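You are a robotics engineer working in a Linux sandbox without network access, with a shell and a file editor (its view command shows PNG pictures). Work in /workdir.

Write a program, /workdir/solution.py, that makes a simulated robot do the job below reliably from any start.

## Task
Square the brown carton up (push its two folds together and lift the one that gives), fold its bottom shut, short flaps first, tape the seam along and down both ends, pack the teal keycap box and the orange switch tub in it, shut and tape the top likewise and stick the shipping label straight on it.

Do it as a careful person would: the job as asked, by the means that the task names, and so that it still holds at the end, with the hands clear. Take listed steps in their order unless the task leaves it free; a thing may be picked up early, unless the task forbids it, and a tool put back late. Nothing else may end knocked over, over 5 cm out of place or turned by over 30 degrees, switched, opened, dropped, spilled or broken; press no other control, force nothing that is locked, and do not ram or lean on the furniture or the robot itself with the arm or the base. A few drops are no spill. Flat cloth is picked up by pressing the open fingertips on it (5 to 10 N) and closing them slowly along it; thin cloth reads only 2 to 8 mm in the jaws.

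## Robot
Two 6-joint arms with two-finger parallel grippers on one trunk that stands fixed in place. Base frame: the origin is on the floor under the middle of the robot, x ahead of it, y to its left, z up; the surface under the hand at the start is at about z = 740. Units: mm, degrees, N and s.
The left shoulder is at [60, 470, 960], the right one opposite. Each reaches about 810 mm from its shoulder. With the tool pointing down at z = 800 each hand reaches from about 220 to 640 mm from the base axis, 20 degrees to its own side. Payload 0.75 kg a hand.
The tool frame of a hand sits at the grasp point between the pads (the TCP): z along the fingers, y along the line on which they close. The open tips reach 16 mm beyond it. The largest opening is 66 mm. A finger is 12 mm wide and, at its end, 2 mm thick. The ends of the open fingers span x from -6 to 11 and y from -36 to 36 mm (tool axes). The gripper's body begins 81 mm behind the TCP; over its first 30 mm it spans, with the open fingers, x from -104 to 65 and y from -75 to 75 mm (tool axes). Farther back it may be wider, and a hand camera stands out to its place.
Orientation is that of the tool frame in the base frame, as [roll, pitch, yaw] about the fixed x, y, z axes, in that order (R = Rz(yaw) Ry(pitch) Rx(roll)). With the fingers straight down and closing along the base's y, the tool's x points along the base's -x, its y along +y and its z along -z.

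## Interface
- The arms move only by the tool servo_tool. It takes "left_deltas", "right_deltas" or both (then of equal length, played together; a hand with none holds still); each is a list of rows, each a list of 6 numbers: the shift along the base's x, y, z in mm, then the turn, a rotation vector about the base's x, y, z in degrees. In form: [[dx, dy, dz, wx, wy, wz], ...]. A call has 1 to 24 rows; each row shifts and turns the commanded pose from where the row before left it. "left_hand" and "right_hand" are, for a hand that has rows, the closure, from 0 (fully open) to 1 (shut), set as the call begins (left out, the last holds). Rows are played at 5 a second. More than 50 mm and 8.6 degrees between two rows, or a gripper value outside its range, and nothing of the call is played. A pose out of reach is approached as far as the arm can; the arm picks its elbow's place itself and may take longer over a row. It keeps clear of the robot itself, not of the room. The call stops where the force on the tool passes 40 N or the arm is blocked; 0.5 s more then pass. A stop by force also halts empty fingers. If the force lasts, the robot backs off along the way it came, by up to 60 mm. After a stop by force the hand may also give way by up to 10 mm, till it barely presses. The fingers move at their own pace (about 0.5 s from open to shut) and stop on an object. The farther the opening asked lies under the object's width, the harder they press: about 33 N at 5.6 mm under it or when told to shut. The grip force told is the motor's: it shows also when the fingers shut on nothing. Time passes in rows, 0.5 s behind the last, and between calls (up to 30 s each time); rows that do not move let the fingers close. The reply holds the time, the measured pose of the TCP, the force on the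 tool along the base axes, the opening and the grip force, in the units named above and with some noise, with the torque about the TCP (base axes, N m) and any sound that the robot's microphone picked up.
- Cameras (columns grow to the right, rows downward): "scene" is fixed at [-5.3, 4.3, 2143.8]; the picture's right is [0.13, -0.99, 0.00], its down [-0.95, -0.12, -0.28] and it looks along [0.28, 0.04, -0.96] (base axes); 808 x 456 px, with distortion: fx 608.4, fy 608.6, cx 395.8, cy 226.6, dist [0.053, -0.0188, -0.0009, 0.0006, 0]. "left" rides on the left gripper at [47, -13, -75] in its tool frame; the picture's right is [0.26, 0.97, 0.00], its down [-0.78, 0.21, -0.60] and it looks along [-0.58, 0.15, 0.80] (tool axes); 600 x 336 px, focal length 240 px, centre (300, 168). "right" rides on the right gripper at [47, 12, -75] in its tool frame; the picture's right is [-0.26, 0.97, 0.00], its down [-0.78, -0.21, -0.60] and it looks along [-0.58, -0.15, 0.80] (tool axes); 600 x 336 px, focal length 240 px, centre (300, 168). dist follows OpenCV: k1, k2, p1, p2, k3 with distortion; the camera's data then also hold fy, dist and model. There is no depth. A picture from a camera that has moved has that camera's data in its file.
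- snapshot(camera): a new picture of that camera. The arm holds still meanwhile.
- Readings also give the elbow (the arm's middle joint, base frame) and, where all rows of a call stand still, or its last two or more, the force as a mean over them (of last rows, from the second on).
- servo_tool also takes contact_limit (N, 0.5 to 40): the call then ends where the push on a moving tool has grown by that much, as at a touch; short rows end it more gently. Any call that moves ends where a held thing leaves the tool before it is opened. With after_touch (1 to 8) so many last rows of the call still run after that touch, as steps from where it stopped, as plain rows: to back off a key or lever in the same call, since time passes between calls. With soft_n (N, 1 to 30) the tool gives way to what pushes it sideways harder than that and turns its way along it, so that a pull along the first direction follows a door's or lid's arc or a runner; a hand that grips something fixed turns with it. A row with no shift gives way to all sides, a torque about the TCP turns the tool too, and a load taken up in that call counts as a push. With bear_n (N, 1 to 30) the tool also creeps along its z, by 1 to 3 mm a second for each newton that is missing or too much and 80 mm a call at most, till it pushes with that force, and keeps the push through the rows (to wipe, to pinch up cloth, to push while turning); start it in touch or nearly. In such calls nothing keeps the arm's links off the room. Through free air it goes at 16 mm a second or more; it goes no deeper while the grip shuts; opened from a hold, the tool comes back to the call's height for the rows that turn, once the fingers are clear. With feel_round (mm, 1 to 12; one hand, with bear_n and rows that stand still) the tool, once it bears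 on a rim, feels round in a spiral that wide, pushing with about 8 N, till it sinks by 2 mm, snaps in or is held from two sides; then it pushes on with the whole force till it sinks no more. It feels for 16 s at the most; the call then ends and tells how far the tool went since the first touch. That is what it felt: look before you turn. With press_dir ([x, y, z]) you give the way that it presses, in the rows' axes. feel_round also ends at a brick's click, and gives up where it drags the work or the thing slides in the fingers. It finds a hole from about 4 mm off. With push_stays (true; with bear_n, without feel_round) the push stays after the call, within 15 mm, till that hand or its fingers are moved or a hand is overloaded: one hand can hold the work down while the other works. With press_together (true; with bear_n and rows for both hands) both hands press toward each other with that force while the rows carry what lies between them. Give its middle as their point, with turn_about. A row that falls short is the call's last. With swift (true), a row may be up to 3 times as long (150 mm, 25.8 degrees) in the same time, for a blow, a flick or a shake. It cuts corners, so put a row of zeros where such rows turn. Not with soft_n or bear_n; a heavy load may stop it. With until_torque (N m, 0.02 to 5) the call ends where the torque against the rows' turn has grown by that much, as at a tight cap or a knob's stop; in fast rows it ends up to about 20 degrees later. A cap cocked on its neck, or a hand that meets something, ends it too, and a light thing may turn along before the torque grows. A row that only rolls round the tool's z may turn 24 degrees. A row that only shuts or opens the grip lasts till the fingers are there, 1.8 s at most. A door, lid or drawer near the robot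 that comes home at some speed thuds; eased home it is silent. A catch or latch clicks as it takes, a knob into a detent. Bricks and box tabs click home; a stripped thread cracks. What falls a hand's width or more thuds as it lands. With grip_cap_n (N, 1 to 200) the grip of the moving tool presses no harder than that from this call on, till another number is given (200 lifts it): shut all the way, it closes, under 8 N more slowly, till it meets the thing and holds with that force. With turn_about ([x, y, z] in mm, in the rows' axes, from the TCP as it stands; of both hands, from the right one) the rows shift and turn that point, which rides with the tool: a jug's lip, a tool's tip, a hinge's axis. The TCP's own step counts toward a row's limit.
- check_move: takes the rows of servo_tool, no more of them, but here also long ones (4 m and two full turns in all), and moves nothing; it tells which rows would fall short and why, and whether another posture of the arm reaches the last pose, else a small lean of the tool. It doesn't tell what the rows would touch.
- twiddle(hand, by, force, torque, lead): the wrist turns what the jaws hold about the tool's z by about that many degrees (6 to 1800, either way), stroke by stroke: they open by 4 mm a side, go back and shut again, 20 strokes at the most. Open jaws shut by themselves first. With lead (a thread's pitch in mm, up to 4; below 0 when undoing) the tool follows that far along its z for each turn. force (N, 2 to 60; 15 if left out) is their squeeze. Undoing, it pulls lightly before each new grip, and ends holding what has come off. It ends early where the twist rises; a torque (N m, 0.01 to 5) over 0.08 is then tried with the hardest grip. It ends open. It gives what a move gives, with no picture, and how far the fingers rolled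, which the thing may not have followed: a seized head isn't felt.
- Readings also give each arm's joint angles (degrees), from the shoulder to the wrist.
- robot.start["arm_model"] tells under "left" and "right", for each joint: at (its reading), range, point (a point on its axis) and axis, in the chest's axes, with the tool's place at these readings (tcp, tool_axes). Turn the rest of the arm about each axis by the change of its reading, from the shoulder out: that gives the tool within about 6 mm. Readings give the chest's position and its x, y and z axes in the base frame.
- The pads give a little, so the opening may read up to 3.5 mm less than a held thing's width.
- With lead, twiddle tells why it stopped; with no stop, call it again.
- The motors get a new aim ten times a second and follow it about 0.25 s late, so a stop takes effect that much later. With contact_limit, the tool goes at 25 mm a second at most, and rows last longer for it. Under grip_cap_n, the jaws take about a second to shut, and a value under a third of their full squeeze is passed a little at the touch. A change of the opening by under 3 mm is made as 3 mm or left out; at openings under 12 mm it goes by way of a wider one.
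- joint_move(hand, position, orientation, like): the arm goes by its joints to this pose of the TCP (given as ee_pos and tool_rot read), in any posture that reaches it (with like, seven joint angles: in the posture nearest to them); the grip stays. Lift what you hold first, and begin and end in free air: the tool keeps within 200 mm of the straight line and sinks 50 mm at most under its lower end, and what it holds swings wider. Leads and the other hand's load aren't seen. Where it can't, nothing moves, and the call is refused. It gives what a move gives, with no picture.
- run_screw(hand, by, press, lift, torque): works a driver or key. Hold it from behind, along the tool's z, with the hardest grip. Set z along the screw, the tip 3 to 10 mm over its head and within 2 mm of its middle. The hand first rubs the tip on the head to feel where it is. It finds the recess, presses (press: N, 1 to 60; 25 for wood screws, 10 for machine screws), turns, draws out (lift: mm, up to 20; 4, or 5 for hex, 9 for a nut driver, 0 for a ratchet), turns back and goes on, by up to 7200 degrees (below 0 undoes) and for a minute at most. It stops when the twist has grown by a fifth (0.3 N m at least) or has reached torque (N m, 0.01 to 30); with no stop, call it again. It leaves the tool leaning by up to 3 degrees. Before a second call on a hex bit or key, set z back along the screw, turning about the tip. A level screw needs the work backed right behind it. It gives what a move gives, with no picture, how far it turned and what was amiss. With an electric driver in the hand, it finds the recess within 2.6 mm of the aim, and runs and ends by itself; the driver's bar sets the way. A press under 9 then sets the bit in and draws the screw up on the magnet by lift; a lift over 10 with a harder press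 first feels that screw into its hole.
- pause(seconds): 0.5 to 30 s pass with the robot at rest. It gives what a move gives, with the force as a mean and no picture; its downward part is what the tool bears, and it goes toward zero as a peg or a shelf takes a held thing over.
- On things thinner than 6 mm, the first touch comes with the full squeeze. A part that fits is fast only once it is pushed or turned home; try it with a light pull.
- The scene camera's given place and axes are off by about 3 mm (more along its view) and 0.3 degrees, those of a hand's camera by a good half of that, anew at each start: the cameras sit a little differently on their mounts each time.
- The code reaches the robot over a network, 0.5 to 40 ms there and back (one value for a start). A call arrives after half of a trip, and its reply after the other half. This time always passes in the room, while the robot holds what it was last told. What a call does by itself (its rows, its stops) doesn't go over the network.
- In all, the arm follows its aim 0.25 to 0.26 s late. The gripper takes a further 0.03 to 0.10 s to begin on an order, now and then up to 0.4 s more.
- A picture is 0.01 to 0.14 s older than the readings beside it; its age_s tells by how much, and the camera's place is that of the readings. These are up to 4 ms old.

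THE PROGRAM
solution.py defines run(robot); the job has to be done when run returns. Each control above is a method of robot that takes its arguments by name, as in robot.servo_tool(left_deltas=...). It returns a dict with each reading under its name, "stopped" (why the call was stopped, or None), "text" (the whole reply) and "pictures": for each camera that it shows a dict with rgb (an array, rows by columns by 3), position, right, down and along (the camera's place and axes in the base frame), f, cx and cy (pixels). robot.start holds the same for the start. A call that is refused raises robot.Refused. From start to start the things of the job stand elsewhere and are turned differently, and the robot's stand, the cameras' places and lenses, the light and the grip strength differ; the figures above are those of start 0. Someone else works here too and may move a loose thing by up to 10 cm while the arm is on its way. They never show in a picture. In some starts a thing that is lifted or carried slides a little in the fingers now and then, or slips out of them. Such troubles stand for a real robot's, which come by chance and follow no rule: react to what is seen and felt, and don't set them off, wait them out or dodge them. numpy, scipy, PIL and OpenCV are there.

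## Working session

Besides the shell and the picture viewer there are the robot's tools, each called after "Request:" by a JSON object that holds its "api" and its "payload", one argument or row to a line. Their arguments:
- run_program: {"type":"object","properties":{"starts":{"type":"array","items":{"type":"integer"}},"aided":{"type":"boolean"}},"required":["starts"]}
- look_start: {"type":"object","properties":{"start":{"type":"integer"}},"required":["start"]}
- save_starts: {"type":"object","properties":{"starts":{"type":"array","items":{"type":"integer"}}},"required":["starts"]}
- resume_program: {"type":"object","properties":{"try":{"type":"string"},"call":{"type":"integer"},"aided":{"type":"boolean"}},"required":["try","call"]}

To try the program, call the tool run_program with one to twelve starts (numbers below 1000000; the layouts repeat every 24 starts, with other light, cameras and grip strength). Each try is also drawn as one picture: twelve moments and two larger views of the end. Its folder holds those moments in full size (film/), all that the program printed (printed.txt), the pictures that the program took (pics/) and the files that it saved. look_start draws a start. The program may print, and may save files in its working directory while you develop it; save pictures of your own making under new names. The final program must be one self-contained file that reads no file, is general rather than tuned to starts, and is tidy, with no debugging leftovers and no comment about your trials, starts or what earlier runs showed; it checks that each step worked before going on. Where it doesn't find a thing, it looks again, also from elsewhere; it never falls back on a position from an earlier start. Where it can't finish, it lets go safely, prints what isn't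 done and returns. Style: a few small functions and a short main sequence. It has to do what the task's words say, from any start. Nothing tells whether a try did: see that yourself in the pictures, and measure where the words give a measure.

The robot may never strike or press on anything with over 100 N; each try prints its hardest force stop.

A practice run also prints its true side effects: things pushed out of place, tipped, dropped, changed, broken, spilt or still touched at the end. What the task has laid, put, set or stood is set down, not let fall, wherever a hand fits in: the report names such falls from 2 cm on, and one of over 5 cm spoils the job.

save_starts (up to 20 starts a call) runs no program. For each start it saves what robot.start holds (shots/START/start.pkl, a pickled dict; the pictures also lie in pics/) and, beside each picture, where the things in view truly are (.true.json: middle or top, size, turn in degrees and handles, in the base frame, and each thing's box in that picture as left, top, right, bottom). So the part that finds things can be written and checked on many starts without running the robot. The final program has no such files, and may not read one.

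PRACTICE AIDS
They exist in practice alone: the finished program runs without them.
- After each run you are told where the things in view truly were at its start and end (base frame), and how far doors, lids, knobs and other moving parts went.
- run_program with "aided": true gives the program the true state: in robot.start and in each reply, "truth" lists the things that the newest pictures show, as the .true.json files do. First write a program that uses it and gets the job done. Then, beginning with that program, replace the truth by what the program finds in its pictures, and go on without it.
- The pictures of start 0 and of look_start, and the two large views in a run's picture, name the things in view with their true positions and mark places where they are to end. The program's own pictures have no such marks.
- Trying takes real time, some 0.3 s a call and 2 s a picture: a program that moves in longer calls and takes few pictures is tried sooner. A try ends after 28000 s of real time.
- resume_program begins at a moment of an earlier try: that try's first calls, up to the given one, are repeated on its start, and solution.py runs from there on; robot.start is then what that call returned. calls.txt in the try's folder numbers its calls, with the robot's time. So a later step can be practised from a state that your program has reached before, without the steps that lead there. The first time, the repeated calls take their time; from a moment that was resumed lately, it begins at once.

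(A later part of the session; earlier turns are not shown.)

```bash
cd /workdir && cat s2/f_job.py
```

```text
# ---------------------------------------------------------------- helpers of the steps

def hand(point, along, closing, tip=TIP):
    return tip_at(vec(*point), aim(along, closing), tip)


def pushing(frame, T, *force):
    """A goal from a pose and a force that are both given in a frame."""
    return frame @ T, frame[:3, :3] @ vec(*force)


def together(goals):
    """Paths for some arms, from a list of their joint goals."""
    return {arm: [goal[arm] for goal in goals] for arm in goals[0]}


def poses_of(goals):
    return {arm: goal[0] for arm, goal in goals.items()}


def withdraw(rig):
    """Open the empty hands and draw them back."""
    for arm in rig.arms:
        if not len(arm.held):
            away = [shifted(arm.pose, way * 70) for way in (-arm.pose[:3, 2], unit(UP - arm.pose[:3, 2]), UP)]
            rig.grip({arm: min(arm.opening + 20, OPEN)})
            rig.move({arm: next((T for T in away if room(arm.joints(T)) > 0), arm.target)}, step=12)


def persist(rig, step, *arguments, tries=3):
    """Do a step; where it goes wrong, draw back and do it anew."""
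    for left in reversed(range(tries)):
        try:
            return step(rig, *arguments)
        except Failed as trouble:
            trouble_note(step, trouble)  # DEV
            if not left:
                raise
            print(f"{step.__name__}: {trouble}; trying again")
            withdraw(rig)


def best_site(rig, sites, needs, cost, but=()):
    """Of some frames, the one at which the worst need is met best. A need has choices of poses in that frame."""
    score = -cost
    for arm, choices, details in needs:
        hopeful = score > -60
        best = margins(rig, arm, sites[hopeful, None, None] @ choices, but=but, **details).max(1)
        score[hopeful] = np.minimum(score[hopeful], best - cost[hopeful])
    site_note(sites, score, cost)  # DEV
    return sites[score.argmax()]


def footprint_gaps(rig, frames, half_length, half_width, but=(), height=15):
    """How far a rectangle keeps from everything but the table's top, at each of some frames."""
    outline = dashed(rectangle(-half_length, half_length, -half_width, half_width, height))[::2, 0]
    return distances(apply(frames, outline), surroundings(rig, but)[1:]).min(-1)


# ---------------------------------------------------------------- carrying the keycap box and the tub

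WIDTHS = {KEYCAPS: 48, TUB: 51}
GRASPS = {KEYCAPS: [tip_at(vec(x, 0, 15), rot_z(turn) @ rot_y(180 + tilt))
                    for x in (-15, 0, 15) for turn in (0, 180) for tilt in (-20, -10, 0, 10, 20)],
          TUB: [pose((0, 0, 50), rot_z(turn) @ rot_y(180 + tilt)) for turn in range(0, 360, 30) for tilt in (-20, -10, 0, 10)]}
SHAPES = {KEYCAPS: [(x, 0, 16, 26) for x in (-45, -15, 15, 45)], TUB: [(0, 0, 20, 30), (0, 0, 42, 30)]}


def in_tool(grasp, spheres):
    return np.c_[apply(inverse(grasp), np.array(spheres)[:, :3]), np.array(spheres)[:, 3]]


def approach(rig, arm, name, plan):
    """Hover over a thing until it shows where the plan has it. plan makes a list of poses that begins with the grasp."""
    for _ in range(4):
        expected = rig.places[name]
        poses = plan(expected)
        found = locate(rig, name, views_from(rig, {arm: raised(poses[0], 125)}))
        period = {KEYCAPS: 180, TUB: 1e-3}.get(name, 360)
        turn = wrap(yaw_of(found) - yaw_of(expected), period)
        rig.places[name] = found = level(*origin(found)[:2], yaw_of(expected) + turn)
        if norm(origin(found) - origin(expected)) < 15 and abs(turn) < 10 and norm(origin(arm.pose) - origin(poses[0])) < 140:
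            return [found @ inverse(expected) @ poses[0], *poses[1:]]
    raise Failed(f"the {name} does not stay in one place")


def check_grip(arm, name, width):
    if abs(arm.opening - width) > 6:
        arm.hold()
        raise Failed(f"the {name} is not in the fingers")


def carry(rig, arm, name, goals, lift=60, spare=15):
    """Pick a thing up and set it down at the best of some poses."""
    around = rig.carton.blocks() if rig.carton else []

    def plan(place):
        grasps = np.array(GRASPS[name])
        grasps = grasps[margins(rig, arm, place @ grasps[:, None], [around], OPEN, [name]).argsort()[-24:]]
        picks, puts = np.broadcast_arrays(place @ grasps[:, None], np.array(goals) @ grasps[:, None])
        choices = np.stack([picks, puts, raised(puts, 50), raised(puts, lift), raised(picks, 125)], 2)
        return best_poses(rig, arm, choices.reshape(-1, 5, 4, 4), [around] * 3, WIDTHS[name] + 12, [name])

    pick, put, *_ = approach(rig, arm, name, plan)
    grasp = inverse(rig.places[name]) @ pick
    rig.move({arm: raised(pick, 45)})
    rig.settle(arm)
    rig.move({arm: pick}, step=10)
    rig.grip({arm: 0})
    check_grip(arm, name, WIDTHS[name])
    arm.hold(in_tool(grasp, SHAPES[name]))
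    place = rig.places.pop(name)
    try:
        rig.move({arm: raised(pick, 50)}, step=15)
        travel(rig, {arm: raised(put, lift)})
        rig.settle(arm)
        rig.move({arm: raised(put, 25)}, step=15)
        rig.settle(arm)
        check_grip(arm, name, WIDTHS[name])
        rig.move({arm: put}, step=6)
        place = put @ inverse(grasp)
    finally:
        arm.hold()
        rig.places[name] = place
    rig.grip({arm: min(WIDTHS[name] + spare, OPEN)})
    rig.move({arm: raised(put, max(lift, 90))}, step=15)


def free_spots(rig, name, xs, ys, wish):
    """Poses on the bare table for a thing, near a wished place."""
    spots = level(*combinations(xs, ys, range(0, 180, 30)))
    half = vec(*THINGS[name].boxes[0][1][:2])
    things = [block(T, *box) for T in rig.places.values() for box in [((-75, -65, -9), (100, 65, 9))]]
    clutter = rig.clutter[(distances(rig.clutter, things) > 0) & (rig.clutter[:, 1] < ys[-1] + 120)][::3]
    bare = (np.abs(apply(inverse(spots), clutter)[..., :2]) - half).max(-1).min(-1)
    score = (np.minimum(np.minimum(bare, 25), footprint_gaps(rig, spots, *half, [name]) - 45)
             - norm(origin(spots)[:, :2] - wish) / 8)
    best = spots[score.argmax()]
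    return [best @ pose(axes=rot_z(turn)) for turn in range(0, 360, 180 if name == KEYCAPS else 45)]


def set_aside(rig, name):
    """Move a thing to the right of where the carton is handled, by way of the left hand if need be."""
    if name not in rig.places:
        locate(rig, name, [])
    grasps = np.array(GRASPS[name])[:, None]
    if margins(rig, rig.right, rig.places[name] @ grasps, (), OPEN, [name]).max() < 0:
        carry(rig, rig.left, name, free_spots(rig, name, np.arange(rig.edge + 40, 520, 20), range(-140, 100, 20), (380, -20)))
        park(rig, rig.left)
    wish = (rig.edge + 130, -330) if name == KEYCAPS else (rig.edge + 260, -330)
    carry(rig, rig.right, name, free_spots(rig, name, np.arange(rig.edge + 40, 620, 20), range(-440, -230, 20), wish))


# ---------------------------------------------------------------- squaring the carton up

PAD = vec(2.5, -33, 16)  # the end of one finger of the open hand
FRONT_WALL = pose((-75, 0, 0))  # the middle of the wall that stays on the table, in the flat carton's frame


def fold_poses(gap, heights=(3, 8), angle=0):
    """The left hand as a stop at one fold and a right finger at the other, which is lifted by an angle."""
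    late, tilt, radius = max(0, angle - 30) / 60, 25 + angle / 4, gap + np.interp(angle, (9, 16, 45, 90), (149, 147, 145, 146))
    return (hand((-107 - gap, 0, heights[0]), (sin(tilt), 0, -cos(tilt)), (-1, 0, 0)),
            hand((105 + radius * cos(angle), 0, radius * sin(angle) + heights[1] * (1 - late)),
                 (-sin(20 - 13 * late), .55 * late, -cos(20 - 13 * late)), (-1, 0, 0), PAD))


def wedge_pose(angle):
    """The left hand as it bends a short bottom flap into the lying carton."""
    way = 5 + angle / 4.5
    return hand((-105 + 52 * sin(angle) - 7 * cos(angle), -45 - 52 * cos(angle) - 7 * sin(angle), 45),
                (cos(way) * sin(60), sin(way) * sin(60), -cos(60)), (-1, 0, 0))


def clamp_pose(side, gap, spin):
    """An open hand against a short wall, in a frame in the middle of the carton."""
    return hand((-side * (105 + gap), 0, 0), (side, 0, 0), rot_x(spin) @ UP)


def squaring_site(rig):
    x, y, yaw = combinations(np.arange(rig.edge + 105, 470, 15), range(40, 260, 15), (-100,))
    sites, lying = level(x, y, yaw), FRONT_WALL @ pose((15, -10, 92))
    needs = [(rig.left, FRONT_WALL @ np.array([[fold_poses(16, (12, 0))[0], wedge_pose(0), wedge_pose(90)]]), {}),
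             (rig.right, FRONT_WALL @ np.array([[fold_poses(16, (0, 12))[1], fold_poses(0, angle=90)[1]]]), {"opening": OPEN})]
    needs += [(arm, lying @ np.array([[clamp_pose(arm.side, 45, spin)] for spin in (0, 180)]), {"opening": OPEN}) for arm in rig.arms]
    cost = np.maximum(12 - footprint_gaps(rig, sites, 181, 120, [FLAT]), 0) + np.hypot(x - 380, y - 110) / 30
    return best_site(rig, sites, needs, cost, [FLAT])


def sliding_way(rig, start, goal):
    """Poses through which the flat carton can slide to a goal without touching anything."""
    start, goal = (np.r_[origin(T)[:2], yaw_of(T)] for T in (start, goal))
    goal[2] = start[2] + wrap(goal[2] - start[2])
    chance = np.random.default_rng(0)
    stray = chance.normal(0, (50, 50, 20), (2, 400, 3)) * np.linspace(0, 1.5, 400)[:, None]
    corners = np.stack(np.broadcast_arrays(start, *(np.linspace(start, goal, 4)[1:3, None] + stray), goal))
    states = np.concatenate([np.linspace(a, b, 6)[1:] for a, b in zip(corners, corners[1:])])
    clear = np.minimum(footprint_gaps(rig, level(*np.moveaxis(states, -1, 0)), 181, 120, [FLAT]), states[..., 0] - rig.edge - 70)
    cost = np.maximum(18 - clear, 0).mean(0) + np.maximum(8 - clear, 0).max(0) + norm(np.diff(corners, axis=0)).sum(0) / 60
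    log('slide clearance', clear[:, cost.argmin()].min())  # DEV
    return level(*np.vstack([start, states[:, cost.argmin()]]).T)


def slide_flat(rig, site):
    """Slide the flat carton to a site with the open fingertips of the left hand."""
    arm = rig.left
    x, spin, tilt = combinations((-150, -110, 150), range(0, 360, 30), (-12, 0, 12))
    touches = tip_at(vec(x, 0, 8), rot_z(spin) @ rot_y(180 + tilt))
    for _ in range(6):
        at = origin(rig.places[FLAT])
        place = locate(rig, FLAT, views_from(rig, {arm: vantage(rig, arm, at, 400, (10, 25))}))
        off = difference(place, site)
        if norm(off[:3]) < 12 and abs(off[5]) < 4:
            return
        way = sliding_way(rig, place, site)
        path = best_poses(rig, arm, raised(way[None] @ touches[:, None], 8), (), OPEN, [FLAT], cost=(x != -150) * 4)
        travel(rig, {arm: raised(path[0], 50)}, OPEN)
        rig.move({arm: raised(path[0], 8)}, step=15)
        rig.follow({arm: [(raised(T, -8), -12 * UP) for T in path]}, step=14, turn=4)
        rig.move({arm: path[-1]})
        rig.move({arm: raised(path[-1], 60)})
        rig.places[FLAT] = site
    raise Failed("the flat carton does not slide to a free place")


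def push_folds(rig, wall):
    """Push the two folds together and lift the one that gives until the walls stand."""
    def both(gap, heights, push=0, angle=0, down=0):
        return {arm: pushing(wall, T, arm.side * push, 0, -down) for arm, T in zip(rig.arms, fold_poses(gap, heights, angle))}

    def tips():
        return np.array([apply(rig.left.pose, TIP), apply(rig.right.pose, PAD)])

    travel(rig, poses_of(both(16, (70, 70))), {rig.left: 0, rig.right: OPEN})
    rig.move(both(16, (10, 10)))
    rig.move(both(16, (-3, -3), down=2), step=5)
    wanted = tips()[:, 2] + (3, 8)
    heights = wanted - TABLE
    for _ in range(6):
        rig.move(both(12, heights + 10))
        rig.move(both(6, heights), step=5)
        rig.move(both(0, heights, 3), step=4)
        rig.move(both(0, heights, 21))
        miss, span = wanted - tips()[:, 2], norm(np.subtract(*tips()))
        log('fold miss', miss, 'span', round(span, 1))  # DEV
        if np.abs(miss).max() < 1.8:
            rig.move(both(0, heights, 21, 9), step=5, batch=1)
            rig.follow(together([both(0, heights, 17, 16), both(0, heights, 10, 28)]), step=10, batch=1)
            log('gain', round(span - norm(np.subtract(*tips())), 1))  # DEV
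            if 5 < span - norm(np.subtract(*tips())) < 25:
                rig.follow(together([both(0, heights, push, angle) for push, angle in ((5, 45), (3, 60), (2, 75), (2, 90))]), step=8)
                return
            rig.move(both(0, heights, 5), step=10)
        else:
            heights = heights + miss
        rig.move(both(0, heights))
        rig.move(both(12, heights + 2), step=6)
    raise Failed("no fold of the flat carton gives")


def wedge_open(rig, wall):
    """While the right finger holds the walls up, bend a short flap in so that they stay so."""
    left, right = rig.arms
    rig.move({right: pushing(wall, fold_poses(-6, (0, 0), 90)[1], -2, 0, -12)})
    rig.move({left: wall @ shifted(fold_poses(0, angle=90)[0], (-35, 0, 67))})
    rig.move({left: wall @ shifted(wedge_pose(0), (-30, 0, 40))}, by_joints=True)
    rig.move({left: wall @ shifted(wedge_pose(0), (-12, 0, 0))})
    rig.follow({left: [pushing(wall, wedge_pose(angle), *vec(cos(angle), sin(angle), 0) * min(3, angle / 10))
                       for angle in range(0, 91, 15)]}, step=10, batch=6)
    rig.follow({left: [wall @ T for T in (*map(wedge_pose, (60, 30, 10)), shifted(wedge_pose(0), (-30, 0, 40)))]}, step=15)
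    rig.move({right: shifted(right.pose, wall[:3, :3] @ (10, 0, 20))}, step=8)
    rig.move({right: shifted(right.pose, wall[:3, :3] @ (40, 0, 50))})


def stand_up(rig, wall):
    """Take the lying carton between both hands and stand it bottom up."""
    lying = wall @ pose((15, -10, 92))
    standing = shifted(lying, (10, 0, 39)) @ pose(axes=rot_x(-90))
    way = [lying] + [raised(lying, 75) @ pose(axes=rot_x(-15 * k)) for k in range(7)] + [raised(standing, 15), raised(standing, -2)]
    spins = {arm: 180 * best_of(rig, arm, [way @ clamp_pose(arm.side, 0, spin) for spin in (0, 180)], (), OPEN) for arm in rig.arms}

    def both(frame, gap, push=0):
        return {arm: pushing(frame, clamp_pose(arm.side, gap, spins[arm]), arm.side * push, 0, 0) for arm in rig.arms}

    rig.carton = Carton(wall, 150, flaps=(90,) * 4)
    travel(rig, poses_of(both(raised(lying, 110), 45)), OPEN)
    rig.move(both(lying, 45))
    rig.follow(together([both(lying, 0), both(lying, 0, 8)]), step=8)
    rig.follow(together([both(frame, 0, 8) for frame in way[1:-1]]), step=15, turn=6)
    rig.follow(together([both(way[-1], 0, 8), both(standing, 6)]), step=5)
    rig.follow(together([both(standing, 50), both(raised(standing, 100), 55)]), step=15)
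    rig.carton = Carton(standing @ pose((0, 0, -17), rot_x(90) @ rot_z(180)), UPSIDE_DOWN, 0, (25, 0, 0, 0))


def square_up(rig):
    slide_flat(rig, squaring_site(rig))
    wall = rig.places[FLAT] @ FRONT_WALL
    push_folds(rig, wall)
    del rig.places[FLAT]
    wedge_open(rig, wall)
    stand_up(rig, wall)
    observe(rig, skew=35)


# ---------------------------------------------------------------- folding the flaps

def pusher(rig, arm, flap, begin, end, extra=()):
    """Plan how a fingertip pushes a flap from one angle to another. Returns the hand's goal as a function of the angle."""
    carton, short, outward = rig.carton, flap in (FAR, NEAR), end < begin
    hinge = carton.flap(flap, 0)

    def spot(axes, angle, off=0, up=0):
        if outward:
            at = (-4 - off, 0, 56)
        elif short:
            at = (4 + off + max(0, 45 - angle) / 4, 0, 48 + max(0, 60 - angle) / 6)
        else:
            at, axes = (4 + off + max(0, -angle) / 8, 0, 55 + max(0, -angle) / 8), rot(hinge[:3, 1] * (9 - angle / 5)) @ axes
        return tip_at(apply(carton.flap(flap, angle), at) + up * UP, axes)

    other_half = block(hinge, (-400, -300, 0), (-107 if short else -68 if outward else -77, 300, 400))
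    near = [other_half, *extra] + carton.blocks((1, 3, 5, 7) if short else (0, 2, 4, 6) if outward else range(4))
    keys = np.linspace(begin, end, 4)
    own = [[] if short or outward else [block(carton.flap(flap, angle), (-2, -107, 0), (2, 107, FLAP))] for angle in keys]
    axes = best_axes(rig, arm, lambda axes: [spot(axes, angle) for angle in keys] + [spot(axes, begin, 20, 50)],
                     [near + more for more in own] + [list(extra)], (10, 20, 28) if short or outward else range(10, 71, 10))
    return lambda angle, off=0, up=0, push=0: (spot(axes, angle, off, up),
                                               carton.flap(flap, angle)[:3, 0] * (push if outward else -push))


def push_flaps(rig, flaps, end, push, extra=()):
    """Push flaps to an angle, each with its hand, and let them spring back."""
    carton = rig.carton
    begins = {arm: min(carton.flaps[flap], 50) for arm, flap in flaps.items()}
    goals = {arm: pusher(rig, arm, flap, begins[arm], end, extra) for arm, flap in flaps.items()}

    def at(share, **details):
        return {arm: goals[arm](begins[arm] + share * (end - begins[arm]), **details) for arm in flaps}

    travel(rig, poses_of(at(0, off=20, up=50)), 0)
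    rig.move(at(0, off=18))
    rig.follow(together([at(share, push=push * min(1, 3 * share)) for share in np.linspace(0, 1, 10)]), step=10, batch=6)
    rig.wait()
    rest = np.sign(end) * max(0.6 * abs(end) - 7, 0)
    angles = np.linspace(end, np.sign(end) * min(abs(rest), 70), 4)[1:]
    rig.follow({arm: [goals[arm](angle, off=6 if end > 100 else 20) for angle in angles] for arm in flaps}, step=12)
    rig.move({arm: goals[arm](angles[-1], off=6 if end > 100 else 20, up=70) for arm in flaps})
    carton.flaps[list(flaps.values())] = rest


def pinch_pose(carton, angle, spin, back=0, inward=0):
    """The right hand round the near end of the right long flap."""
    return carton.flap(RIGHT, angle) @ hand((-inward, -56 - back * sin(50), 10 + back * cos(50)), (0, sin(50), -cos(50)), (spin, 0, 0))


def start_long_flaps(rig):
    """The short flaps stand up enough to block the long ones: hold them down and lead the long ones over them."""
    (left, right), carton = rig.arms, rig.carton
    spin, first = max((1, -1), key=lambda spin: -pinch_pose(carton, 0, spin)[2, 0]), np.clip(carton.flaps[RIGHT], -15, 20)
    pinching = hand_blocks(pinch_pose(carton, 42, spin))

    def on_short(axes, angle, off=4, up=0):
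        return tip_at(apply(carton.flap(FAR, angle), (off, 8, 50)) + (up - 2) * UP, axes)

    leaned = Carton(carton.frame, carton.top, carton.skew, (90, carton.flaps[LEFT], 90, 42))
    axes = best_axes(rig, left, lambda axes: [on_short(axes, 95), on_short(axes, 60, 15, 50)],
                     [leaned.blocks((1, 5, 7)) + pinching], (10, 20, 28))
    above = pinch_pose(carton, first, spin, inward=5)
    travel(rig, {left: on_short(axes, 60, 15, 50), right: raised(above, 90)}, {left: 0, right: 56})
    rig.settle(right)
    rig.follow({left: [on_short(axes, 60, 15), on_short(axes, 80), (on_short(axes, 97), -1.5 * UP)],
                right: [raised(above, 40), raised(above, 15), pinch_pose(carton, first, spin)]}, step=10)
    rig.grip({right: 0})
    if right.opening < 1.5:
        raise Failed("the long flap is not between the fingers")
    rig.follow({right: [pinch_pose(carton, angle, spin) for angle in np.linspace(first, 42, 5)]}, step=10, turn=4, batch=3)
    rig.move({left: on_short(axes, 90, up=100)})
    carton.flaps[RIGHT] = 42
    push_flaps(rig, {left: LEFT}, 95, 7, pinching)
    rig.move({right: pinch_pose(carton, 18, spin)}, turn=4)
    rig.grip({right: 24})
    rig.move({right: pinch_pose(carton, 18, spin, back=110)})
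    carton.flaps[RIGHT] = 18


def tuck_short_flaps(rig):
    for _ in range(3):
        if rig.carton.flaps[[FAR, NEAR]].min() > 68 and abs(rig.carton.skew) < 7:
            return
        push_flaps(rig, {rig.left: FAR, rig.right: NEAR}, 150, 4)
        observe(rig, skew=abs(rig.carton.skew) + 8)
    raise Failed("the short flaps do not stay folded")


def fold_long_flaps(rig):
    """Crease both long flaps so that they lean far over the short ones."""
    sides = {rig.left: LEFT, rig.right: RIGHT}
    for _ in range(6):
        angles = rig.carton.flaps[[LEFT, RIGHT]]
        if angles.min() > 35:
            return
        if angles.min() < -18:
            push_flaps(rig, sides, 6, 4)
        elif angles.max() < 30:
            start_long_flaps(rig)
        else:
            push_flaps(rig, sides, 95, 9)
        observe(rig)
    raise Failed("the long flaps do not fold over the short ones")


def swivel(rig, site):
    """Draw the open carton to a site by its left long flap."""
    arm = rig.left
    for _ in range(4):
        carton = rig.carton
        off = difference(carton.frame, raised(site, carton.top))
        if norm(off[:3]) < 12 and abs(off[5]) < 4:
            return
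        way = stepped(carton.frame, off * np.linspace(0, 1, 5)[:, None]) @ inverse(carton.frame)
        flap = carton.flap(LEFT, carton.flaps[LEFT])
        pinches = [flap @ pose((0, 0, FLAP - 35), rot_x(tilt) @ aim(-UP, (spin, 0, 0))) for spin in (1, -1) for tilt in (-20, 0, 20)]
        above, *path = best_poses(rig, arm, [[raised(pinch, 70), *(way @ pinch)] for pinch in pinches], (), 50)
        travel(rig, {arm: above}, 50)
        rig.move({arm: path[0]}, step=15)
        rig.grip({arm: 0})
        rig.follow({arm: path[1:]}, step=12)
        rig.grip({arm: 40})
        rig.move({arm: raised(path[-1], 70)})
        rig.carton = Carton(site, carton.top, carton.skew, carton.flaps)
        observe(rig, skew=abs(carton.skew) + 5)
    raise Failed("the carton does not go where it is to be taped")
```

```bash
cd /workdir && cat s2/g_tape.py s2/h_main.py s2/z_dev.py dry.py
```

```text
# ---------------------------------------------------------------- taping

ROLLER = vec(142, -51, 30)
GUN_GRASP = pose((-35, -17, 24), aim(-UP, (0, -1, 0)))
GUN_SHAPE = ([(35 + 40 * cos(a), 8 + 40 * sin(a), z, 15) for a in range(0, 360, 36) for z in (14, 44)]
             + [(x, -18, 29, 18) for x in (-140, -110, -80)] + [(142, -51, z, 13) for z in (12, 46)])
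OVER_THE_TABLE = vec(10, -5, 105, 0, 55, -160)  # a posture from which the gun is swung upright

# Along the seam: where the roller is (x, z), how the gun leans, and the push (x, z).
UP_THE_NEAR_END = [(-117, -20, -10, 3.5, 3), (-117, 0, -15, 3, 3)]
ONTO_THE_TOP = [(-113, 11, -20, 2, 2), (-103, 15, -22, 1, 0), (-85, 12, -22, 1, -6)]
ALONG_THE_TOP = [(-40, 12, -15, 1, -10), (20, 12, 0, 1, -10), (80, 12, 0, 1, -10)]
DOWN_THE_FAR_END = [(100, 12, 15, 1, -8), (118, 13, 35, 1, -3), (130, 0, 55, 0, 0), (130, -42, 60, 0, 0),
                    (120, -42, 60, -3, 0), (119, -50, 58, -3, 0)]
CUTTING = [(119, -50, lean, -3, 0) for lean in (42, 36, 30)]


def gun_pose(x, z, lean):
    """The hanging gun in the frame of the carton's top, with its roller at x and z."""
    return tip_at(vec(x, 0, z), aim((0, 1, 0), (-cos(lean), 0, sin(lean))), ROLLER)


def holding_poses():
    """Choices for the open right hand that holds both long flaps down at the seam."""
    x, tilt = combinations((0, 20, 40, 60), range(10, 36, 5))
    return tip_at(vec(x, 0, 0), rot_y(180 - tilt))


def taping_site(rig):
    x, y, yaw = combinations(np.arange(max(rig.edge + 100, 320), 440, 12), range(-40, 150, 15), range(15, 46, 6))
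    sites, needs = level(x, y, yaw), []
    stroke = np.array([gun_pose(*at) for at in ((-128, -42, -6), (-85, 12, -22), (130, 0, 55), (130, -50, 60), (150, -50, 35))])
    for top in (UPRIGHT, UPSIDE_DOWN):
        carton = Carton(np.eye(4), top)
        pinches = [[pinch_pose(carton, angle, spin) for angle in (-10, 42)] for spin in (1, -1)]
        needs += [(rig.left, raised(stroke, top)[None] @ GUN_GRASP, {"flipped": True, "held": in_tool(GUN_GRASP, GUN_SHAPE), "opening": 22}),
                  (rig.right, raised(np.array(pinches), -TABLE), {}),
                  (rig.right, np.stack([raised(holding_poses(), top + up) for up in (0, 60)], 1), {"opening": OPEN})]
    cost = np.maximum(25 - footprint_gaps(rig, sites, 109, 79), 0) + norm(vec(x - 395, y - 10, 4 * (yaw - 27))) / 25
    return best_site(rig, sites, needs, cost)


def take_gun(rig):
    """Pick the gun up by its handle and swing it upright over the near end of the carton. Returns where it was taken."""
    arm = rig.left

    def plan(place):
        choices = place @ pose(origin(GUN_GRASP), rot_z(vec(*range(-12, 13, 2))) @ GUN_GRASP[:3, :3])
        twist = np.abs(np.arange(-12, 13, 2)) + 99 * (room(arm.joints(choices)) < 3)
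        return [choices[twist.argmin()]]

    grasp, = approach(rig, arm, GUN, plan)
    rig.move({arm: raised(grasp, 45)}, grips={arm: 50})
    rig.settle(arm)
    rig.move({arm: grasp}, step=10)
    rig.grip({arm: 0})
    check_grip(arm, GUN, 22)
    del rig.places[GUN]
    arm.hold(in_tool(GUN_GRASP, GUN_SHAPE), 4.0, apply(inverse(GUN_GRASP), (20, 0, 28)), apply(inverse(GUN_GRASP), ROLLER))
    rig.move({arm: raised(grasp, 100)}, step=12)
    rig.move({arm: forward(arm.side, OVER_THE_TABLE)}, by_joints=True)
    hanging = rig.carton.frame @ gun_pose(-150, 265 - rig.carton.top, 0) @ GUN_GRASP
    rig.cross(arm, joints(arm.side, hanging, flipped=True))
    check_grip(arm, GUN, 22)
    return grasp


def put_gun_back(rig, grasp):
    arm = rig.left
    rig.cross(arm, OVER_THE_TABLE)
    rig.move({arm: raised(grasp, 100)}, by_joints=True)
    rig.move({arm: raised(grasp, 25)})
    arm.hold()
    rig.move({arm: grasp}, step=5)
    rig.grip({arm: 50})
    rig.move({arm: raised(grasp, 100)})
    rig.places[GUN] = grasp @ inverse(GUN_GRASP)


def measure_gun(rig):
    """Where the hand is on the hanging gun, as the other cameras show it."""
    arm, frame = rig.left, rig.carton.frame
    rig.move({arm: frame @ gun_pose(-150, 60, -6) @ GUN_GRASP})
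    rig.settle(arm)
    gun, views = arm.pose @ inverse(GUN_GRASP), []
    for way in (165, 130):
        views += views_from(rig, {rig.right: vantage(rig, rig.right, apply(gun, (20, 0, 29)), 280, (55, 65, 75),
                                                     yaw_of(frame) + way + vec(-10, 0, 10), (90, 270))})
    return gun_note(rig, views)  # DEV


def hold_flaps(rig):
    """Press both long flaps shut with the open right hand."""
    arm, carton = rig.right, rig.carton
    gun = block(carton.frame @ gun_pose(-90, 12, -22), (-153, -60, 0), (150, 60, 58))
    choices = carton.frame @ holding_poses()
    T = best_poses(rig, arm, np.stack([choices, raised(choices, 70)], 1), [carton.blocks(range(4)) + [gun]], OPEN)[0]
    travel(rig, {arm: raised(T, 75)}, OPEN)
    rig.move({arm: raised(T, 55)})
    rig.settle(arm)
    rig.move({arm: (raised(T, 20), -12 * UP)}, step=6)
    rig.move({arm: (T, -20 * UP)}, step=6, grips={arm: 56})
    if origin(arm.pose)[2] > origin(T)[2] + 12:
        raise Failed("the long flaps do not press shut")
    carton.flaps[:] = 90
    return T


def press(rig, arm, points, obstacles, force, tilts=(10, 20, 30, 40)):
    """Press on some points in turn with the shut fingertips, and stay on the last."""
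    axes = best_axes(rig, arm, lambda axes: [tip_at(point + up * UP, axes) for up in (0, 40) for point in points[::3]],
                     [obstacles] * 2 * len(points[::3]), tilts)
    travel(rig, {arm: tip_at(points[0] + 40 * UP, axes)}, 0)
    for point in points:
        rig.follow({arm: [raised(arm.target, 15)] * (point is not points[0]) + [tip_at(point + 12 * UP, axes)]})
        rig.move({arm: (tip_at(point, axes), -force * UP)}, step=6)


def run_tape(rig, grasp):
    """Lay tape up the near end, along the seam and down the far end, and cut it."""
    (left, right), carton = rig.arms, rig.carton

    def lead(stations, step=6, swerve=0):
        frame = rig.carton.frame @ pose((-121, 0, 0), rot_z(swerve)) @ pose((121, 0, 0))
        for x, z, lean, forward_push, upward_push in stations:
            rig.move({left: pushing(frame, gun_pose(x, z, lean) @ grasp, forward_push, 0, upward_push)}, step=step)
            tape_note(rig, grasp, (x, z, lean))  # DEV

    held = hold_flaps(rig)
    after_hold(rig)  # DEV
    lead([(-140, 20, -6, 0, 0), (-130, -42, -6, 0, 0)], step=15)
    rig.settle(left)
    rig.heard = ""
    for swerve in (0, 3, -3, 6, -6):
        lead([(-118, -42, -6, 4, 0)], swerve=swerve)
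        if "rip" in rig.heard:
            break
    else:
        raise Failed("the tape does not catch on the carton")
    lead(UP_THE_NEAR_END, swerve=swerve)
    lead(ONTO_THE_TOP)
    rig.move({right: raised(held, 60)}, step=12)
    rig.move({right: shifted(held, 60 * UP - 170 * carton.frame[:3, 1])})
    lead(ALONG_THE_TOP, step=10)
    press(rig, right, [apply(carton.frame, (-50, -45, 0))], carton.blocks(range(4)) + arm_blocks(left), 10, (20, 30, 40, 45))
    lead(DOWN_THE_FAR_END)
    rig.heard = ""
    lead(CUTTING)
    log('cut:', rig.heard)  # DEV
    lead([(150, -50, 35, 0, 0), (160, 90, 10, 0, 0)], step=10)
    rig.move({right: raised(right.pose, 60)})
    park(rig, right)


def tape_seam(rig):
    park(rig, rig.right)
    taken = persist(rig, take_gun)
    stage(rig, 'gun', taken=taken)  # DEV
    run_tape(rig, measure_gun(rig))
    put_gun_back(rig, taken)
    if observe(rig).flaps[[LEFT, RIGHT]].min() < 78:
        raise Failed("the tape does not hold the flaps")


# ---------------------------------------------------------------- turning the carton over and packing it

def side_pose(side, gap, spin, tilt):
    """An open hand against a long wall, in a frame in the middle of the carton."""
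    return tip_at(vec(0, side * (75 + gap), 0), rot_y(spin) @ aim((0, -side, 0), (1, 0, 0)) @ rot_y(tilt))


def turning_way(start, end, turn):
    """Frames of the carton's middle as it is turned over on the way between two places, with the angles turned."""
    angles = np.r_[0, 0, np.linspace(0, turn, 9), turn, turn]
    lifts = np.r_[108, 138, [175] * 9, 74, 60] if turn else np.r_[108, 108, [111] * 9, 108, 107]
    shares = np.r_[0, 0, np.linspace(0, 1, 9), 1, 1]
    return raised(stepped(start, difference(start, end) * shares[:, None]), lifts) @ pose(axes=rot_y(-angles)), angles


def turning_choices(side, way, angles):
    spin, tilt = combinations(range(0, 360, 15), (-12, 12))
    ends = [raised(way[i], up) @ side_pose(side, 40, spin, tilt * cos(angles[i])) for i in (0, -1) for up in (0, 120)]
    return np.stack([frame @ side_pose(side, 0, spin, tilt * cos(angle)) for frame, angle in zip(way, angles)] + ends, 1), spin, tilt


def take_between(rig, end, turn):
    """Take the carton between both hands by its long walls and bring it to another place, turned over or not."""
    carton, holds = rig.carton, {}
    way, angles = turning_way(raised(carton.frame, -carton.top), end, turn)
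    for arm in rig.arms:
        choices, spins, tilts = turning_choices(arm.side, way, angles)
        best = best_of(rig, arm, choices, (), OPEN)
        holds[arm] = spins[best], tilts[best]

    def both(i, gap=0, push=0, up=0):
        return {arm: (raised(way[i], up) @ side_pose(arm.side, gap, spin, tilt * cos(angles[i])), -arm.side * push * way[i][:3, 1])
                for arm, (spin, tilt) in holds.items()}

    travel(rig, poses_of(both(0, 40, up=120)), OPEN)
    rig.follow(together([both(0, 35), both(0, 8)]))
    rig.follow(together([both(0), both(0, push=11)]), step=5)
    rig.follow(together([both(i, push=11) for i in range(1, len(way) - 1)]), step=15, turn=6, batch=12)
    rig.follow(together([both(-1, push=11), both(-1, 6, up=2)]), step=5)
    rig.follow(together([both(-1, 40, up=2), both(-1, 40, up=120)]), step=15)
    rig.carton = Carton(end, UPRIGHT) if turn else Carton(end, carton.top, 0, carton.flaps)
    observe(rig)


def turning_site(rig):
    x, y, yaw = combinations(np.arange(max(rig.edge + 100, 320), 440, 20), range(-30, 200, 20), (0,))
    sites, here = level(x, y, yaw), origin(rig.carton.frame)
    way, angles = turning_way(np.eye(4), np.eye(4), 180)
    needs = [(arm, turning_choices(arm.side, way, angles)[0][:, [0, 3, 6, 9, 12, 13, 15]], {"opening": OPEN}) for arm in rig.arms]
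    return best_site(rig, sites, needs, np.maximum(20 - footprint_gaps(rig, sites, 125, 79), 0) + np.hypot(x - here[0], y - here[1]) / 25)


def turn_over(rig):
    site = turning_site(rig)
    for _ in range(3):
        off = difference(rig.carton.frame, raised(site, UPSIDE_DOWN))
        if norm(off[:3]) > 20 or abs(off[5]) > 6:
            take_between(rig, site, 0)
    take_between(rig, site, 180)


def spread_long_flaps(rig):
    for _ in range(3):
        if rig.carton.flaps[[LEFT, RIGHT]].max() < -25:
            return
        push_flaps(rig, {rig.left: LEFT, rig.right: RIGHT}, -85, 4)
        observe(rig)
    raise Failed("the long flaps do not stay spread")


def pack(rig, name):
    floor = raised(rig.carton.frame, 10 - UPRIGHT)
    if name not in rig.places:
        locate(rig, name, [])
    if name == KEYCAPS:
        goals = [floor @ pose((x, -26, 3), rot_x(-8) @ rot_z(turn)) for x in (-20, 0, 20) for turn in (0, 180)]
    else:
        goals = [floor @ pose((0, 40, 0), rot_z(turn)) for turn in range(0, 360, 15)]
    carry(rig, rig.right, name, goals, lift=170, spare=11)
    del rig.places[name]


# ---------------------------------------------------------------- the label

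def label_pinches():
    """Choices for the right hand on the end of the label that hangs over the feeder, in the label's frame."""
    return np.array([tip_at(vec(-36, y, 0), rot_z(turn) @ rot_y(tilt) @ aim((1, 0, 0), (0, 0, spin)))
                     for y, turns in ((0, (-20, 0, 20)), (-22, (20, 35, 50))) for turn in turns
                     for tilt in (25, 30, 35) for spin in (1, -1)])


def take_label(rig):
    """Peel the label off its feeder. Returns the hand's pose on the label and the label's goal."""
    arm, carton = rig.right, rig.carton
    at = raised(rig.places[LABEL], 75)
    label = raised(locate(rig, LABEL, views_from(rig, {arm: vantage(rig, arm, origin(at), 230, (0, 15, 30))})), 75)
    goals, pinches = zip(*itertools.product([carton.frame, carton.frame @ pose(axes=rot_z(180))], label_pinches()))
    choices = [[frame @ pinch @ pose((0, 0, -back)) for frame in (label, raised(goal, 6)) for back in (0, 45)]
               for goal, pinch in zip(goals, pinches)]
    best = best_of(rig, arm, choices, [carton.blocks()] * 4, 14, [LABEL])
    pinch, before = choices[best][:2]
    travel(rig, {arm: raised(before, 40)}, 22)
    rig.move({arm: before})
    rig.settle(arm)
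    rig.move({arm: pinch}, step=6)
    rig.settle(arm)
    rig.grip({arm: 0})
    rig.move({arm: shifted(pinch, label[:3, :3] @ (-32, 0, 80))}, step=6, batch=4)
    return pinches[best], goals[best]


def stick_label(rig):
    (left, right), carton = rig.arms, rig.carton
    pinch, goal = persist(rig, take_label)

    def laying(angle, up=0, back=0):
        return goal @ shifted(pinch, (86 - 86 * cos(angle) - back, 0, 86 * sin(angle) + up))

    right.hold(in_tool(pinch, [(x, 0, -x / 2 - 20, 35) for x in (0, 30)]))
    travel(rig, {right: laying(44, 50)})
    right.hold()
    rig.move({right: laying(44, 12)})
    rig.settle(right)
    rig.follow({right: [laying(44), laying(30, back=1), laying(18, back=2), laying(6, back=3)]}, step=5, batch=4)
    press(rig, left, [apply(goal, (28, 0, 0))], carton.blocks(range(4)) + hand_blocks(laying(6)), 8)
    rig.grip({right: 12})
    rig.move({right: laying(6, 4, 40)}, step=5)
    rig.move({right: laying(6, 60, 70)})
    park(rig, right)
    rig.move({left: raised(left.target, 40)})
    spots = [(0, 0), (-38, 0), (-38, 26), (0, 26), (38, 26), (38, -26), (0, -26), (-38, -26)]
    press(rig, left, [apply(goal, (x, y, 0)) for x, y in spots], carton.blocks(range(4)), 8)
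    rig.move({left: raised(left.target, 60)})


# ---------------------------------------------------------------- the job

def clear_table(rig):
    for name in sorted((KEYCAPS, TUB), key=lambda name: origin(rig.places[name])[1]):
        persist(rig, set_aside, name)
    park(rig, rig.right)


def fold_bottom(rig):
    tuck_short_flaps(rig)
    swivel(rig, taping_site(rig))
    fold_long_flaps(rig)


def fill(rig):
    swivel(rig, taping_site(rig))
    spread_long_flaps(rig)
    park(rig, rig.left)
    for name in (KEYCAPS, TUB):
        persist(rig, pack, name)


def fold_top(rig):
    observe(rig)
    tuck_short_flaps(rig)
    fold_long_flaps(rig)


STEPS = [survey, clear_table, square_up, fold_bottom, tape_seam, turn_over, fill, fold_top, tape_seam, stick_label, park]

import pickle, os, glob, inspect, time, traceback
np.set_printoptions(suppress=True, linewidth=250, precision=1)
START = int(os.getcwd().split('start')[-1]) if 'start' in os.getcwd() else -1
class D: calls = 0; truth = None; known = {}; t = 0; pics = []; gauge = np.eye(4); pairs = []; extra = {}; rows = []
def log(*a):
    with open('log.txt', 'a') as f: print(*a, file=f)
SKIP = ('ask', 'play', 'follow', 'move', 'grip', 'wait', 'settle', 'travel', 'best_of', 'best_poses', 'best_axes', 'views_from', 'persist', '__init__', 'lead', 'plan', 'cross', 'g')
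def where():
    f = inspect.currentframe().f_back.f_back
    while f.f_code.co_name in SKIP or f.f_code.co_name.startswith('<'): f = f.f_back
    return '%s:%d' % (f.f_code.co_name, f.f_lineno)
def tstate():
    T = {t['name']: t for t in D.truth or []}
    return ' '.join(''.join(w[0] for w in n.split()[2:]) + '=%d' % t['now'] for n, t in sorted(T.items()) if 'now' in t and abs(t['now']) > 3)
def note(rig, r, args):
    arms = [a for a in rig.arms if a.name + '_deltas' in args or args.get('hand') == a.name]
    s = ' #%d %s ' % (D.calls, where())
    for a in arms: s += '%s%s e%s F%s w%.1f ' % (a.name[0], np.int32(origin(a.pose)), np.int32(np.rint(difference(a.target, a.pose)[:3])), np.int32(r[a.name + '_ft_force']), a.opening)
    extra = [l for l in r['text'].split('\n') if not l.startswith(('left', 'right', 'chest', 't:', 'truth', 'stops so far', 'stopped in row'))]
    log(s, ('STOP ' + r['stopped'][:120]) if r['stopped'] else '', extra or '', tstate())
def keep(rig, v):
    D.pics.append(dict(cam=v.name, rgb=cv2.imencode('.jpg', v.rgb, [cv2.IMWRITE_JPEG_QUALITY, 97, cv2.IMWRITE_JPEG_SAMPLING_FACTOR, cv2.IMWRITE_JPEG_SAMPLING_FACTOR_444])[1], pose=v.pose, focal=v.focal, centre=v.centre, dist=v.dist, where=where(),
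        q={a.name: a.q + a.offsets for a in rig.arms}, opening={a.name: a.opening for a in rig.arms}, truth=D.truth, call=D.calls, gauge=D.gauge, carton=rig.carton and (rig.carton.top, rig.carton.state()), view=v if len(D.pics) < 19 else None))
    log(' #%d PIC %d %s' % (D.calls, len(D.pics) - 1, v.name))
def plan_note(arm, scores, choices): log(' ' * int(scores.max() > 3) + 'plan', where(), arm.name[0], round(scores.max()))
def route_note(arm, way, margin):
    if margin < 0 or len(way) > 1: log(' ' * int(margin >= 0) + 'route', where(), arm.name[0], len(way), round(margin))
def site_note(sites, score, cost):
    i = score.argmax(); log('site', where(), origin(sites[i])[:2], round(yaw_of(sites[i])), 'margin', round(score[i] + cost[i]), 'cost', round(cost[i]))
def trouble_note(step, trouble): log('TROUBLE', step.__name__, trouble, '#%d' % D.calls, [(f.name, f.lineno) for f in traceback.extract_tb(trouble.__traceback__) if f.name not in SKIP][-2:])
def true_place(T, name):
    if name == FLAT: t = T['brown carton inside']; return level(*t['top'][:2], t['yaw']) @ pose((75, 40, 0))
    t = T[{KEYCAPS: 'teal keycap box', TUB: 'orange switch tub', GUN: 'blue tape gun', LABEL: 'shipping label'}[name]]
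    return level(*t['centre'][:2], t['yaw'] + 90 * (name == LABEL))
def find_note(rig, name, match, guess, found, quality):
    s = 'find %s m%.2f q%.2f %s %d' % (name, match, quality, np.int32(origin(found)[:2]), yaw_of(found))
    try:
        T = true_place(D.known, name); E = inverse(D.gauge @ T) @ found
        s += ' err %s %.1f' % (origin(E)[:2], 0 if name == TUB else wrap(yaw_of(E), 180 if name == KEYCAPS else 360))
        if len(D.pairs) < 5:
            D.pairs.append((origin(T), origin(found)))
            if len(D.pairs) == 5:
                a, b = np.array(D.pairs).transpose(1, 0, 2)
                p = least_squares(lambda p: (apply(level(*p, 0), a) - b).ravel(), [0, 0, 0], loss='soft_l1', f_scale=2); D.gauge = level(*p.x, 0); s += ' gauge %s res %s' % (p.x, norm(p.fun.reshape(-1, 3)))
    except KeyError: pass
    log(s)
def true_carton(K, guess, top):
    c = {n: apply(D.gauge, K['brown carton %s wall' % n]['centre']) for n in ('left', 'right')}
    d = c['left'] - c['right']; yaw = guess + wrap(bearing(*d[:2]) - guess, 180)
    return level(*(c['left'] + c['right'])[:2] / 2, yaw, TABLE + top)
def true_flaps(K, frame):
    out = np.full(4, np.nan)
    for n, t in K.items():
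        if n.endswith('flap') and t['pivot'][2] > 800:
            p = apply(inverse(frame), apply(D.gauge, t['pivot'])); out[round(bearing(p[0] / 107, p[1] / 77) / 90) % 4] = t['now']
    return out
def carton_note(rig, c, quality):
    s = 'carton #%d P%d q%.2f %s' % (D.calls, len(D.pics) - 3, quality, np.int32(np.rint(c.state())))
    try:
        K = {t['name']: t for p in D.pics[-3:] for t in p['truth'] or []}
        s += ' true %s' % np.round(true_flaps(K, c.frame)); K = {**D.known, **K}
        E = inverse(true_carton(K, yaw_of(c.frame), c.top)) @ c.frame; s += ' err %s %.1f wall %d' % (origin(E)[:2], yaw_of(E), K['brown carton left wall']['now'])
    except KeyError: pass
    log(s)
def true_grasp(rig):
    t = D.known['blue tape gun']; c, h = apply(D.gauge, [t['centre'], t['handles'][0]]); T = rig.left.pose
    G = lambda p: shifted(GUN_GRASP, (p[1], 0, p[2])) @ pose((0, 0, 0), rot_y(p[0]))
    r = least_squares(lambda p: np.r_[(apply(T @ inverse(G(p)), [(0, 0, 29), (-93, -17, 29)]) - [c, h]).ravel(), p[1] * .1, p[2] * .1], [0, 0, 0]); log('true slip', r.x, r.fun[:6])
    return G(r.x)
def gun_note(rig, views): return true_grasp(rig)
def tape_note(rig, grasp, want):
    T = inverse(rig.carton.frame) @ rig.left.pose @ inverse(grasp); log(' roller', want, apply(T, ROLLER).round(), round(bearing(-T[2, 0], -T[0, 0])))
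def after_hold(rig):
    View(rig); View(rig, rig.right); carton_note(rig, rig.carton, 0)
class Counting:
    def __init__(s, robot): s._r = robot; s.start = robot.start; s.Refused = robot.Refused; D.truth = robot.start.get('truth'); D.known = {t['name']: t for t in D.truth or []}
    def __getattr__(s, name):
        def g(**kw):
            D.calls += 1; r = getattr(s._r, name)(**kw); D.truth = r.get('truth', D.truth); D.t = r.get('t', D.t)
            D.known.update({t['name']: t for t in r.get('truth', [])})
            return r
        return g
def stage(rig, name, **extra):
    rig.wait(); log('== STAGE', name, 'call', D.calls, 't', round(D.t), 'cpu', round(time.process_time()))
    r = {k: v for k, v in rig.__dict__.items() if k not in ('robot', 'left', 'right', 'arms', 'carton')}
    pickle.dump(dict(name=name, step=D.step, call=D.calls, rig=r, arms=[a.__dict__ for a in rig.arms], carton=rig.carton and (rig.carton.top, rig.carton.state()), known=D.known, gauge=D.gauge, extra=extra), open('state_%.2f.pkl' % D.t, 'wb'))
def restore(rig, d):
    rig.__dict__.update(d['rig'])
    for a, v in zip(rig.arms, d['arms']): a.__dict__.update(v)
    if d['carton']: top, p = d['carton']; rig.carton = Carton(level(*p[:3]), top, p[3], p[4:])
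    D.known, D.gauge, D.calls, D.extra, D.pairs, D.step = d['known'], d['gauge'], d['call'], d['extra'], [0] * 5, d['step']
def run(robot):
    robot = Counting(robot); D.step = -1
    if robot.start['t'] > 0:
        robot.start = {**robot.start, 'pictures': pickle.load(open('/workdir/shots/0/start.pkl', 'rb'))['pictures']}
    rig = Rig(robot)
    if robot.start['t'] > 0:
        f = min(sorted(glob.glob('/workdir/runs/*_start%d/state_*.pkl' % START))[::-1], key=lambda f: round(abs(float(f[:-4].split('_')[-1]) - robot.start['t']), 1))
        log('resumed', f, robot.start['t']); restore(rig, pickle.load(open(f, 'rb')))
    try:
        if 'experiment' in globals(): experiment(rig)
        else:
            for D.step in range(D.step + 1, LAST):
                STEPS[D.step](rig); stage(rig, STEPS[D.step].__name__)
    except Failed as e: trouble_note(run, e); View(rig); View(rig, rig.left); View(rig, rig.right)
    except Exception: log('CRASH', traceback.format_exc())
    finally:
        for p in D.pics:
            v = p.pop('view'); p['pose'] = v.pose if v else p['pose']
        pickle.dump(dict(pics=D.pics), open('dump.pkl', 'wb'))
LAST = len(STEPS)
# dry run of the job on a kinematic stand-in: dry.py [-v] starts...
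import sys,os,pickle,glob,types,time,traceback
src=''.join(open(f).read() for f in sorted(glob.glob('/workdir/s2/[a-z]_*.py'))); exec(compile(src,'solution.py','exec'))
V='-v' in sys.argv; SAG=SAG*0; PLAY=PLAY*0; PLAY_BY_LOAD=PLAY_BY_LOAD*0
def log(*a):
    s=' '.join(map(str,a))
    if V or not s.startswith((' ','fold miss','gain','cut')): print('   ',s)
class Fake:
    Refused=ZeroDivisionError
    def __init__(s): s.start=pickle.load(open('/workdir/shots/0/start.pkl','rb')); s.worst={}
    def reply(s):
        r=dict(stopped=None,text='heard: rip snap\n')
        for a in s.rig.arms:
            T=s.T[a.name]; r[a.name+'_ee_pos']=origin(T); r[a.name+'_tool_rot']=Rotation.from_matrix(T[:3,:3]).as_euler('xyz',True); r[a.name+'_grip_width']=max(s.o[a.name],2.4)
            r[a.name+'_joint angles']=[0]*5+[a.aim[4],0]
        return r
    def pause(s,**k): return s.reply()
    def joint_move(s,hand,position,orientation,like): s.T[hand]=pose(position,Rotation.from_euler('xyz',orientation,True).as_matrix()); return s.reply()
    def servo_tool(s,**k):
        D.calls+=1; P={}
        for a in s.rig.arms:
            s.o[a.name]=OPEN*(1-k[a.name+'_hand']) if a.name+'_hand' in k else s.o[a.name]; P[a]=[]
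            for row in k.get(a.name+'_deltas',[]): s.T[a.name]=stepped(s.T[a.name],np.array(row)); P[a].append(s.T[a.name])
        r=s.reply()
        for a in s.rig.arms: a.read(r)
        for a,Ts in P.items():
            if not Ts: continue
            q=a.joints(np.array(Ts)); sp=np.r_[hand_spheres(a,s.o[a.name])[16:],a.held]
            sets={'furn%d'%i:[b] for i,b in enumerate(s.rig.furniture)}; sets.update({n:[block(T,*b) for b in THINGS[n].boxes] for n,T in s.rig.places.items()})
            sets['arm']=arm_blocks(s.rig.other(a))
            for n,B in sets.items():
                g=gaps(a,q[-1:] if n=='arm' else q,sp,B).min()
                if g<3 and not (n=='furn0' and len(a.held)): key=(where2(),a.name[0],n); s.worst[key]=min(s.worst.get(key,99),round(g))
            if room(q).min()<2: s.worst[(where2(),a.name[0],'room')]=round(room(q).min())
        return r
def where2():
    f=inspect.currentframe().f_back.f_back
    while f.f_code.co_name in SKIP: f=f.f_back
    return f.f_code.co_name
def note(*a): pass
def stage(*a,**k): pass
tape_note=after_hold=find_note=carton_note=check_grip=note
def gun_note(*a): return GUN_GRASP
def View(*a): return None
def find(rig,views,name,*a,**k): return rig.places[name]
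def _fitted(self,*a): return self,1
Carton.fitted=_fitted
def dry(s):
    fake=Fake(); rig=fake.rig=Rig(fake); fs=sorted(glob.glob('/workdir/lay/%d.pkl'%s)); rig.__dict__.update(pickle.load(open(fs[-1],'rb')))
    fake.T={a.name:forward(a.side,PARKED[a.name]) for a in rig.arms}; fake.o={a.name:66 for a in rig.arms}
    for a in rig.arms: a.aim=PARKED[a.name]; a.read(fake.reply()); a.command=a.reading
    D.calls=0; t=time.time(); print('start',s,'edge',rig.edge)
    for step in STEPS[1:LAST]:
        try: step(rig)
        except Failed as e: trouble_note(step,e); break
    print('    calls',D.calls,'cpu',round(time.time()-t),' '.join('%s/%s/%s:%d'%(*k,v) for k,v in fake.worst.items()))
    return rig
if __name__=='__main__':
    LAST=int(os.environ.get('LAST',99))
    for s in sys.argv[1:]:
        if s!='-v': dry(int(s))
```

```bash
cd /workdir && ls src ex | head -100; grep -n "def gun_at" -A14 -r src ex/lib*.py | head -60; time python3 dry.py 2
```

```text
ex:
c0.py
e1.py
e10.py
e11.py
e12.py
e13.py
e14.py
e15.py
e16.py
e17.py
e18.py
e19.py
e2.py
e20.py
e21.py
e22.py
e23.py
e24.py
e3.py
e4.py
e5.py
e6.py
e7.py
e8.py
e9.py
fric.py
g1.py
g2.py
gunlook.py
h1.py
lib.py
lib2.py
lib3.py
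lib4.py
sq1.py

src:
a_geom.py
b_arm.py
c_cam.py
d_plan.py
dev.py
ex/lib3.py:4:def gun_at(centre,d,a):
ex/lib3.py-5-    x=-cos(a)*UP-sin(a)*d; z=np.cross(UP,d); R=np.stack([x,np.cross(z,x),z],1)
ex/lib3.py-6-    return pose(np.array(centre,float)-R@ROLLER,R)
ex/lib3.py-7-def gun_grip(flip,x=-35,z=26,tilt=0): return pose((x,-17,z),rot_y(tilt)@aim(-UP,(0,flip,0)))
ex/lib3.py-8-def peekpose(arm,eye,at):
ex/lib3.py-9-    z=unit(np.array(at,float)-eye); x=unit(np.cross(z,UP))
ex/lib3.py-10-    return max((camlook(arm,np.array(eye,float),at,rot(z*r)@x) for r in range(0,360,15)),key=lambda T:min(room(arm.side,T),25)+.02*T[2,3]-3*T[2,0])
ex/lib3.py-11-def gunstate(rig):
ex/lib3.py-12-    t=rig.robot.known['blue tape gun']; log('GUN',*[t[k] for k in ('centre','yaw','tilt','handles')], {n:v for n,v in rig.robot.known.items() if 'tape' in n and 'gun' not in n})
ex/lib3.py-13-def gun_true(robot):
ex/lib3.py-14-    t=robot.known['blue tape gun']; return np.array(t['centre']),np.array(t['handles'][0])
ex/lib3.py-15-def grip_true(rig,H):
ex/lib3.py-16-    """slip about the closing axis from the truth"""
ex/lib3.py-17-    c,h=gun_true(rig.robot); T=rig.left.pose
ex/lib3.py-18-    f=lambda p:(apply(T@inverse(pose((0,0,0),rot_y(p[0])))@inverse(shifted(H,(p[1],0,p[2]))),[(0,0,29),(-93,-17,29)])-[c,h]).ravel()
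start 2 edge 294.0
    plan approach:1060 r -1
    site best_site:1033 [399.  70.] -100 margin -11 cost 1
    slide clearance 35.0
    plan stand_up:1263 l -10
    plan stand_up:1263 r -3
    site best_site:1033 [394.   5.] 27 margin -999 cost 0
    plan vantage:881 r -999
    TROUBLE tape_seam the right hand cannot get to [ 351.  -88. 1212.] #130 [('measure_gun', 1504), ('vantage', 881)]
    calls 130 cpu 2 approach/r/room:1 stand_up/l/tape gun:-8 stand_up/l/furn0:1 stand_up/r/furn0:1
real	0m2.598s
user	0m2.712s
sys	0m0.060s
```

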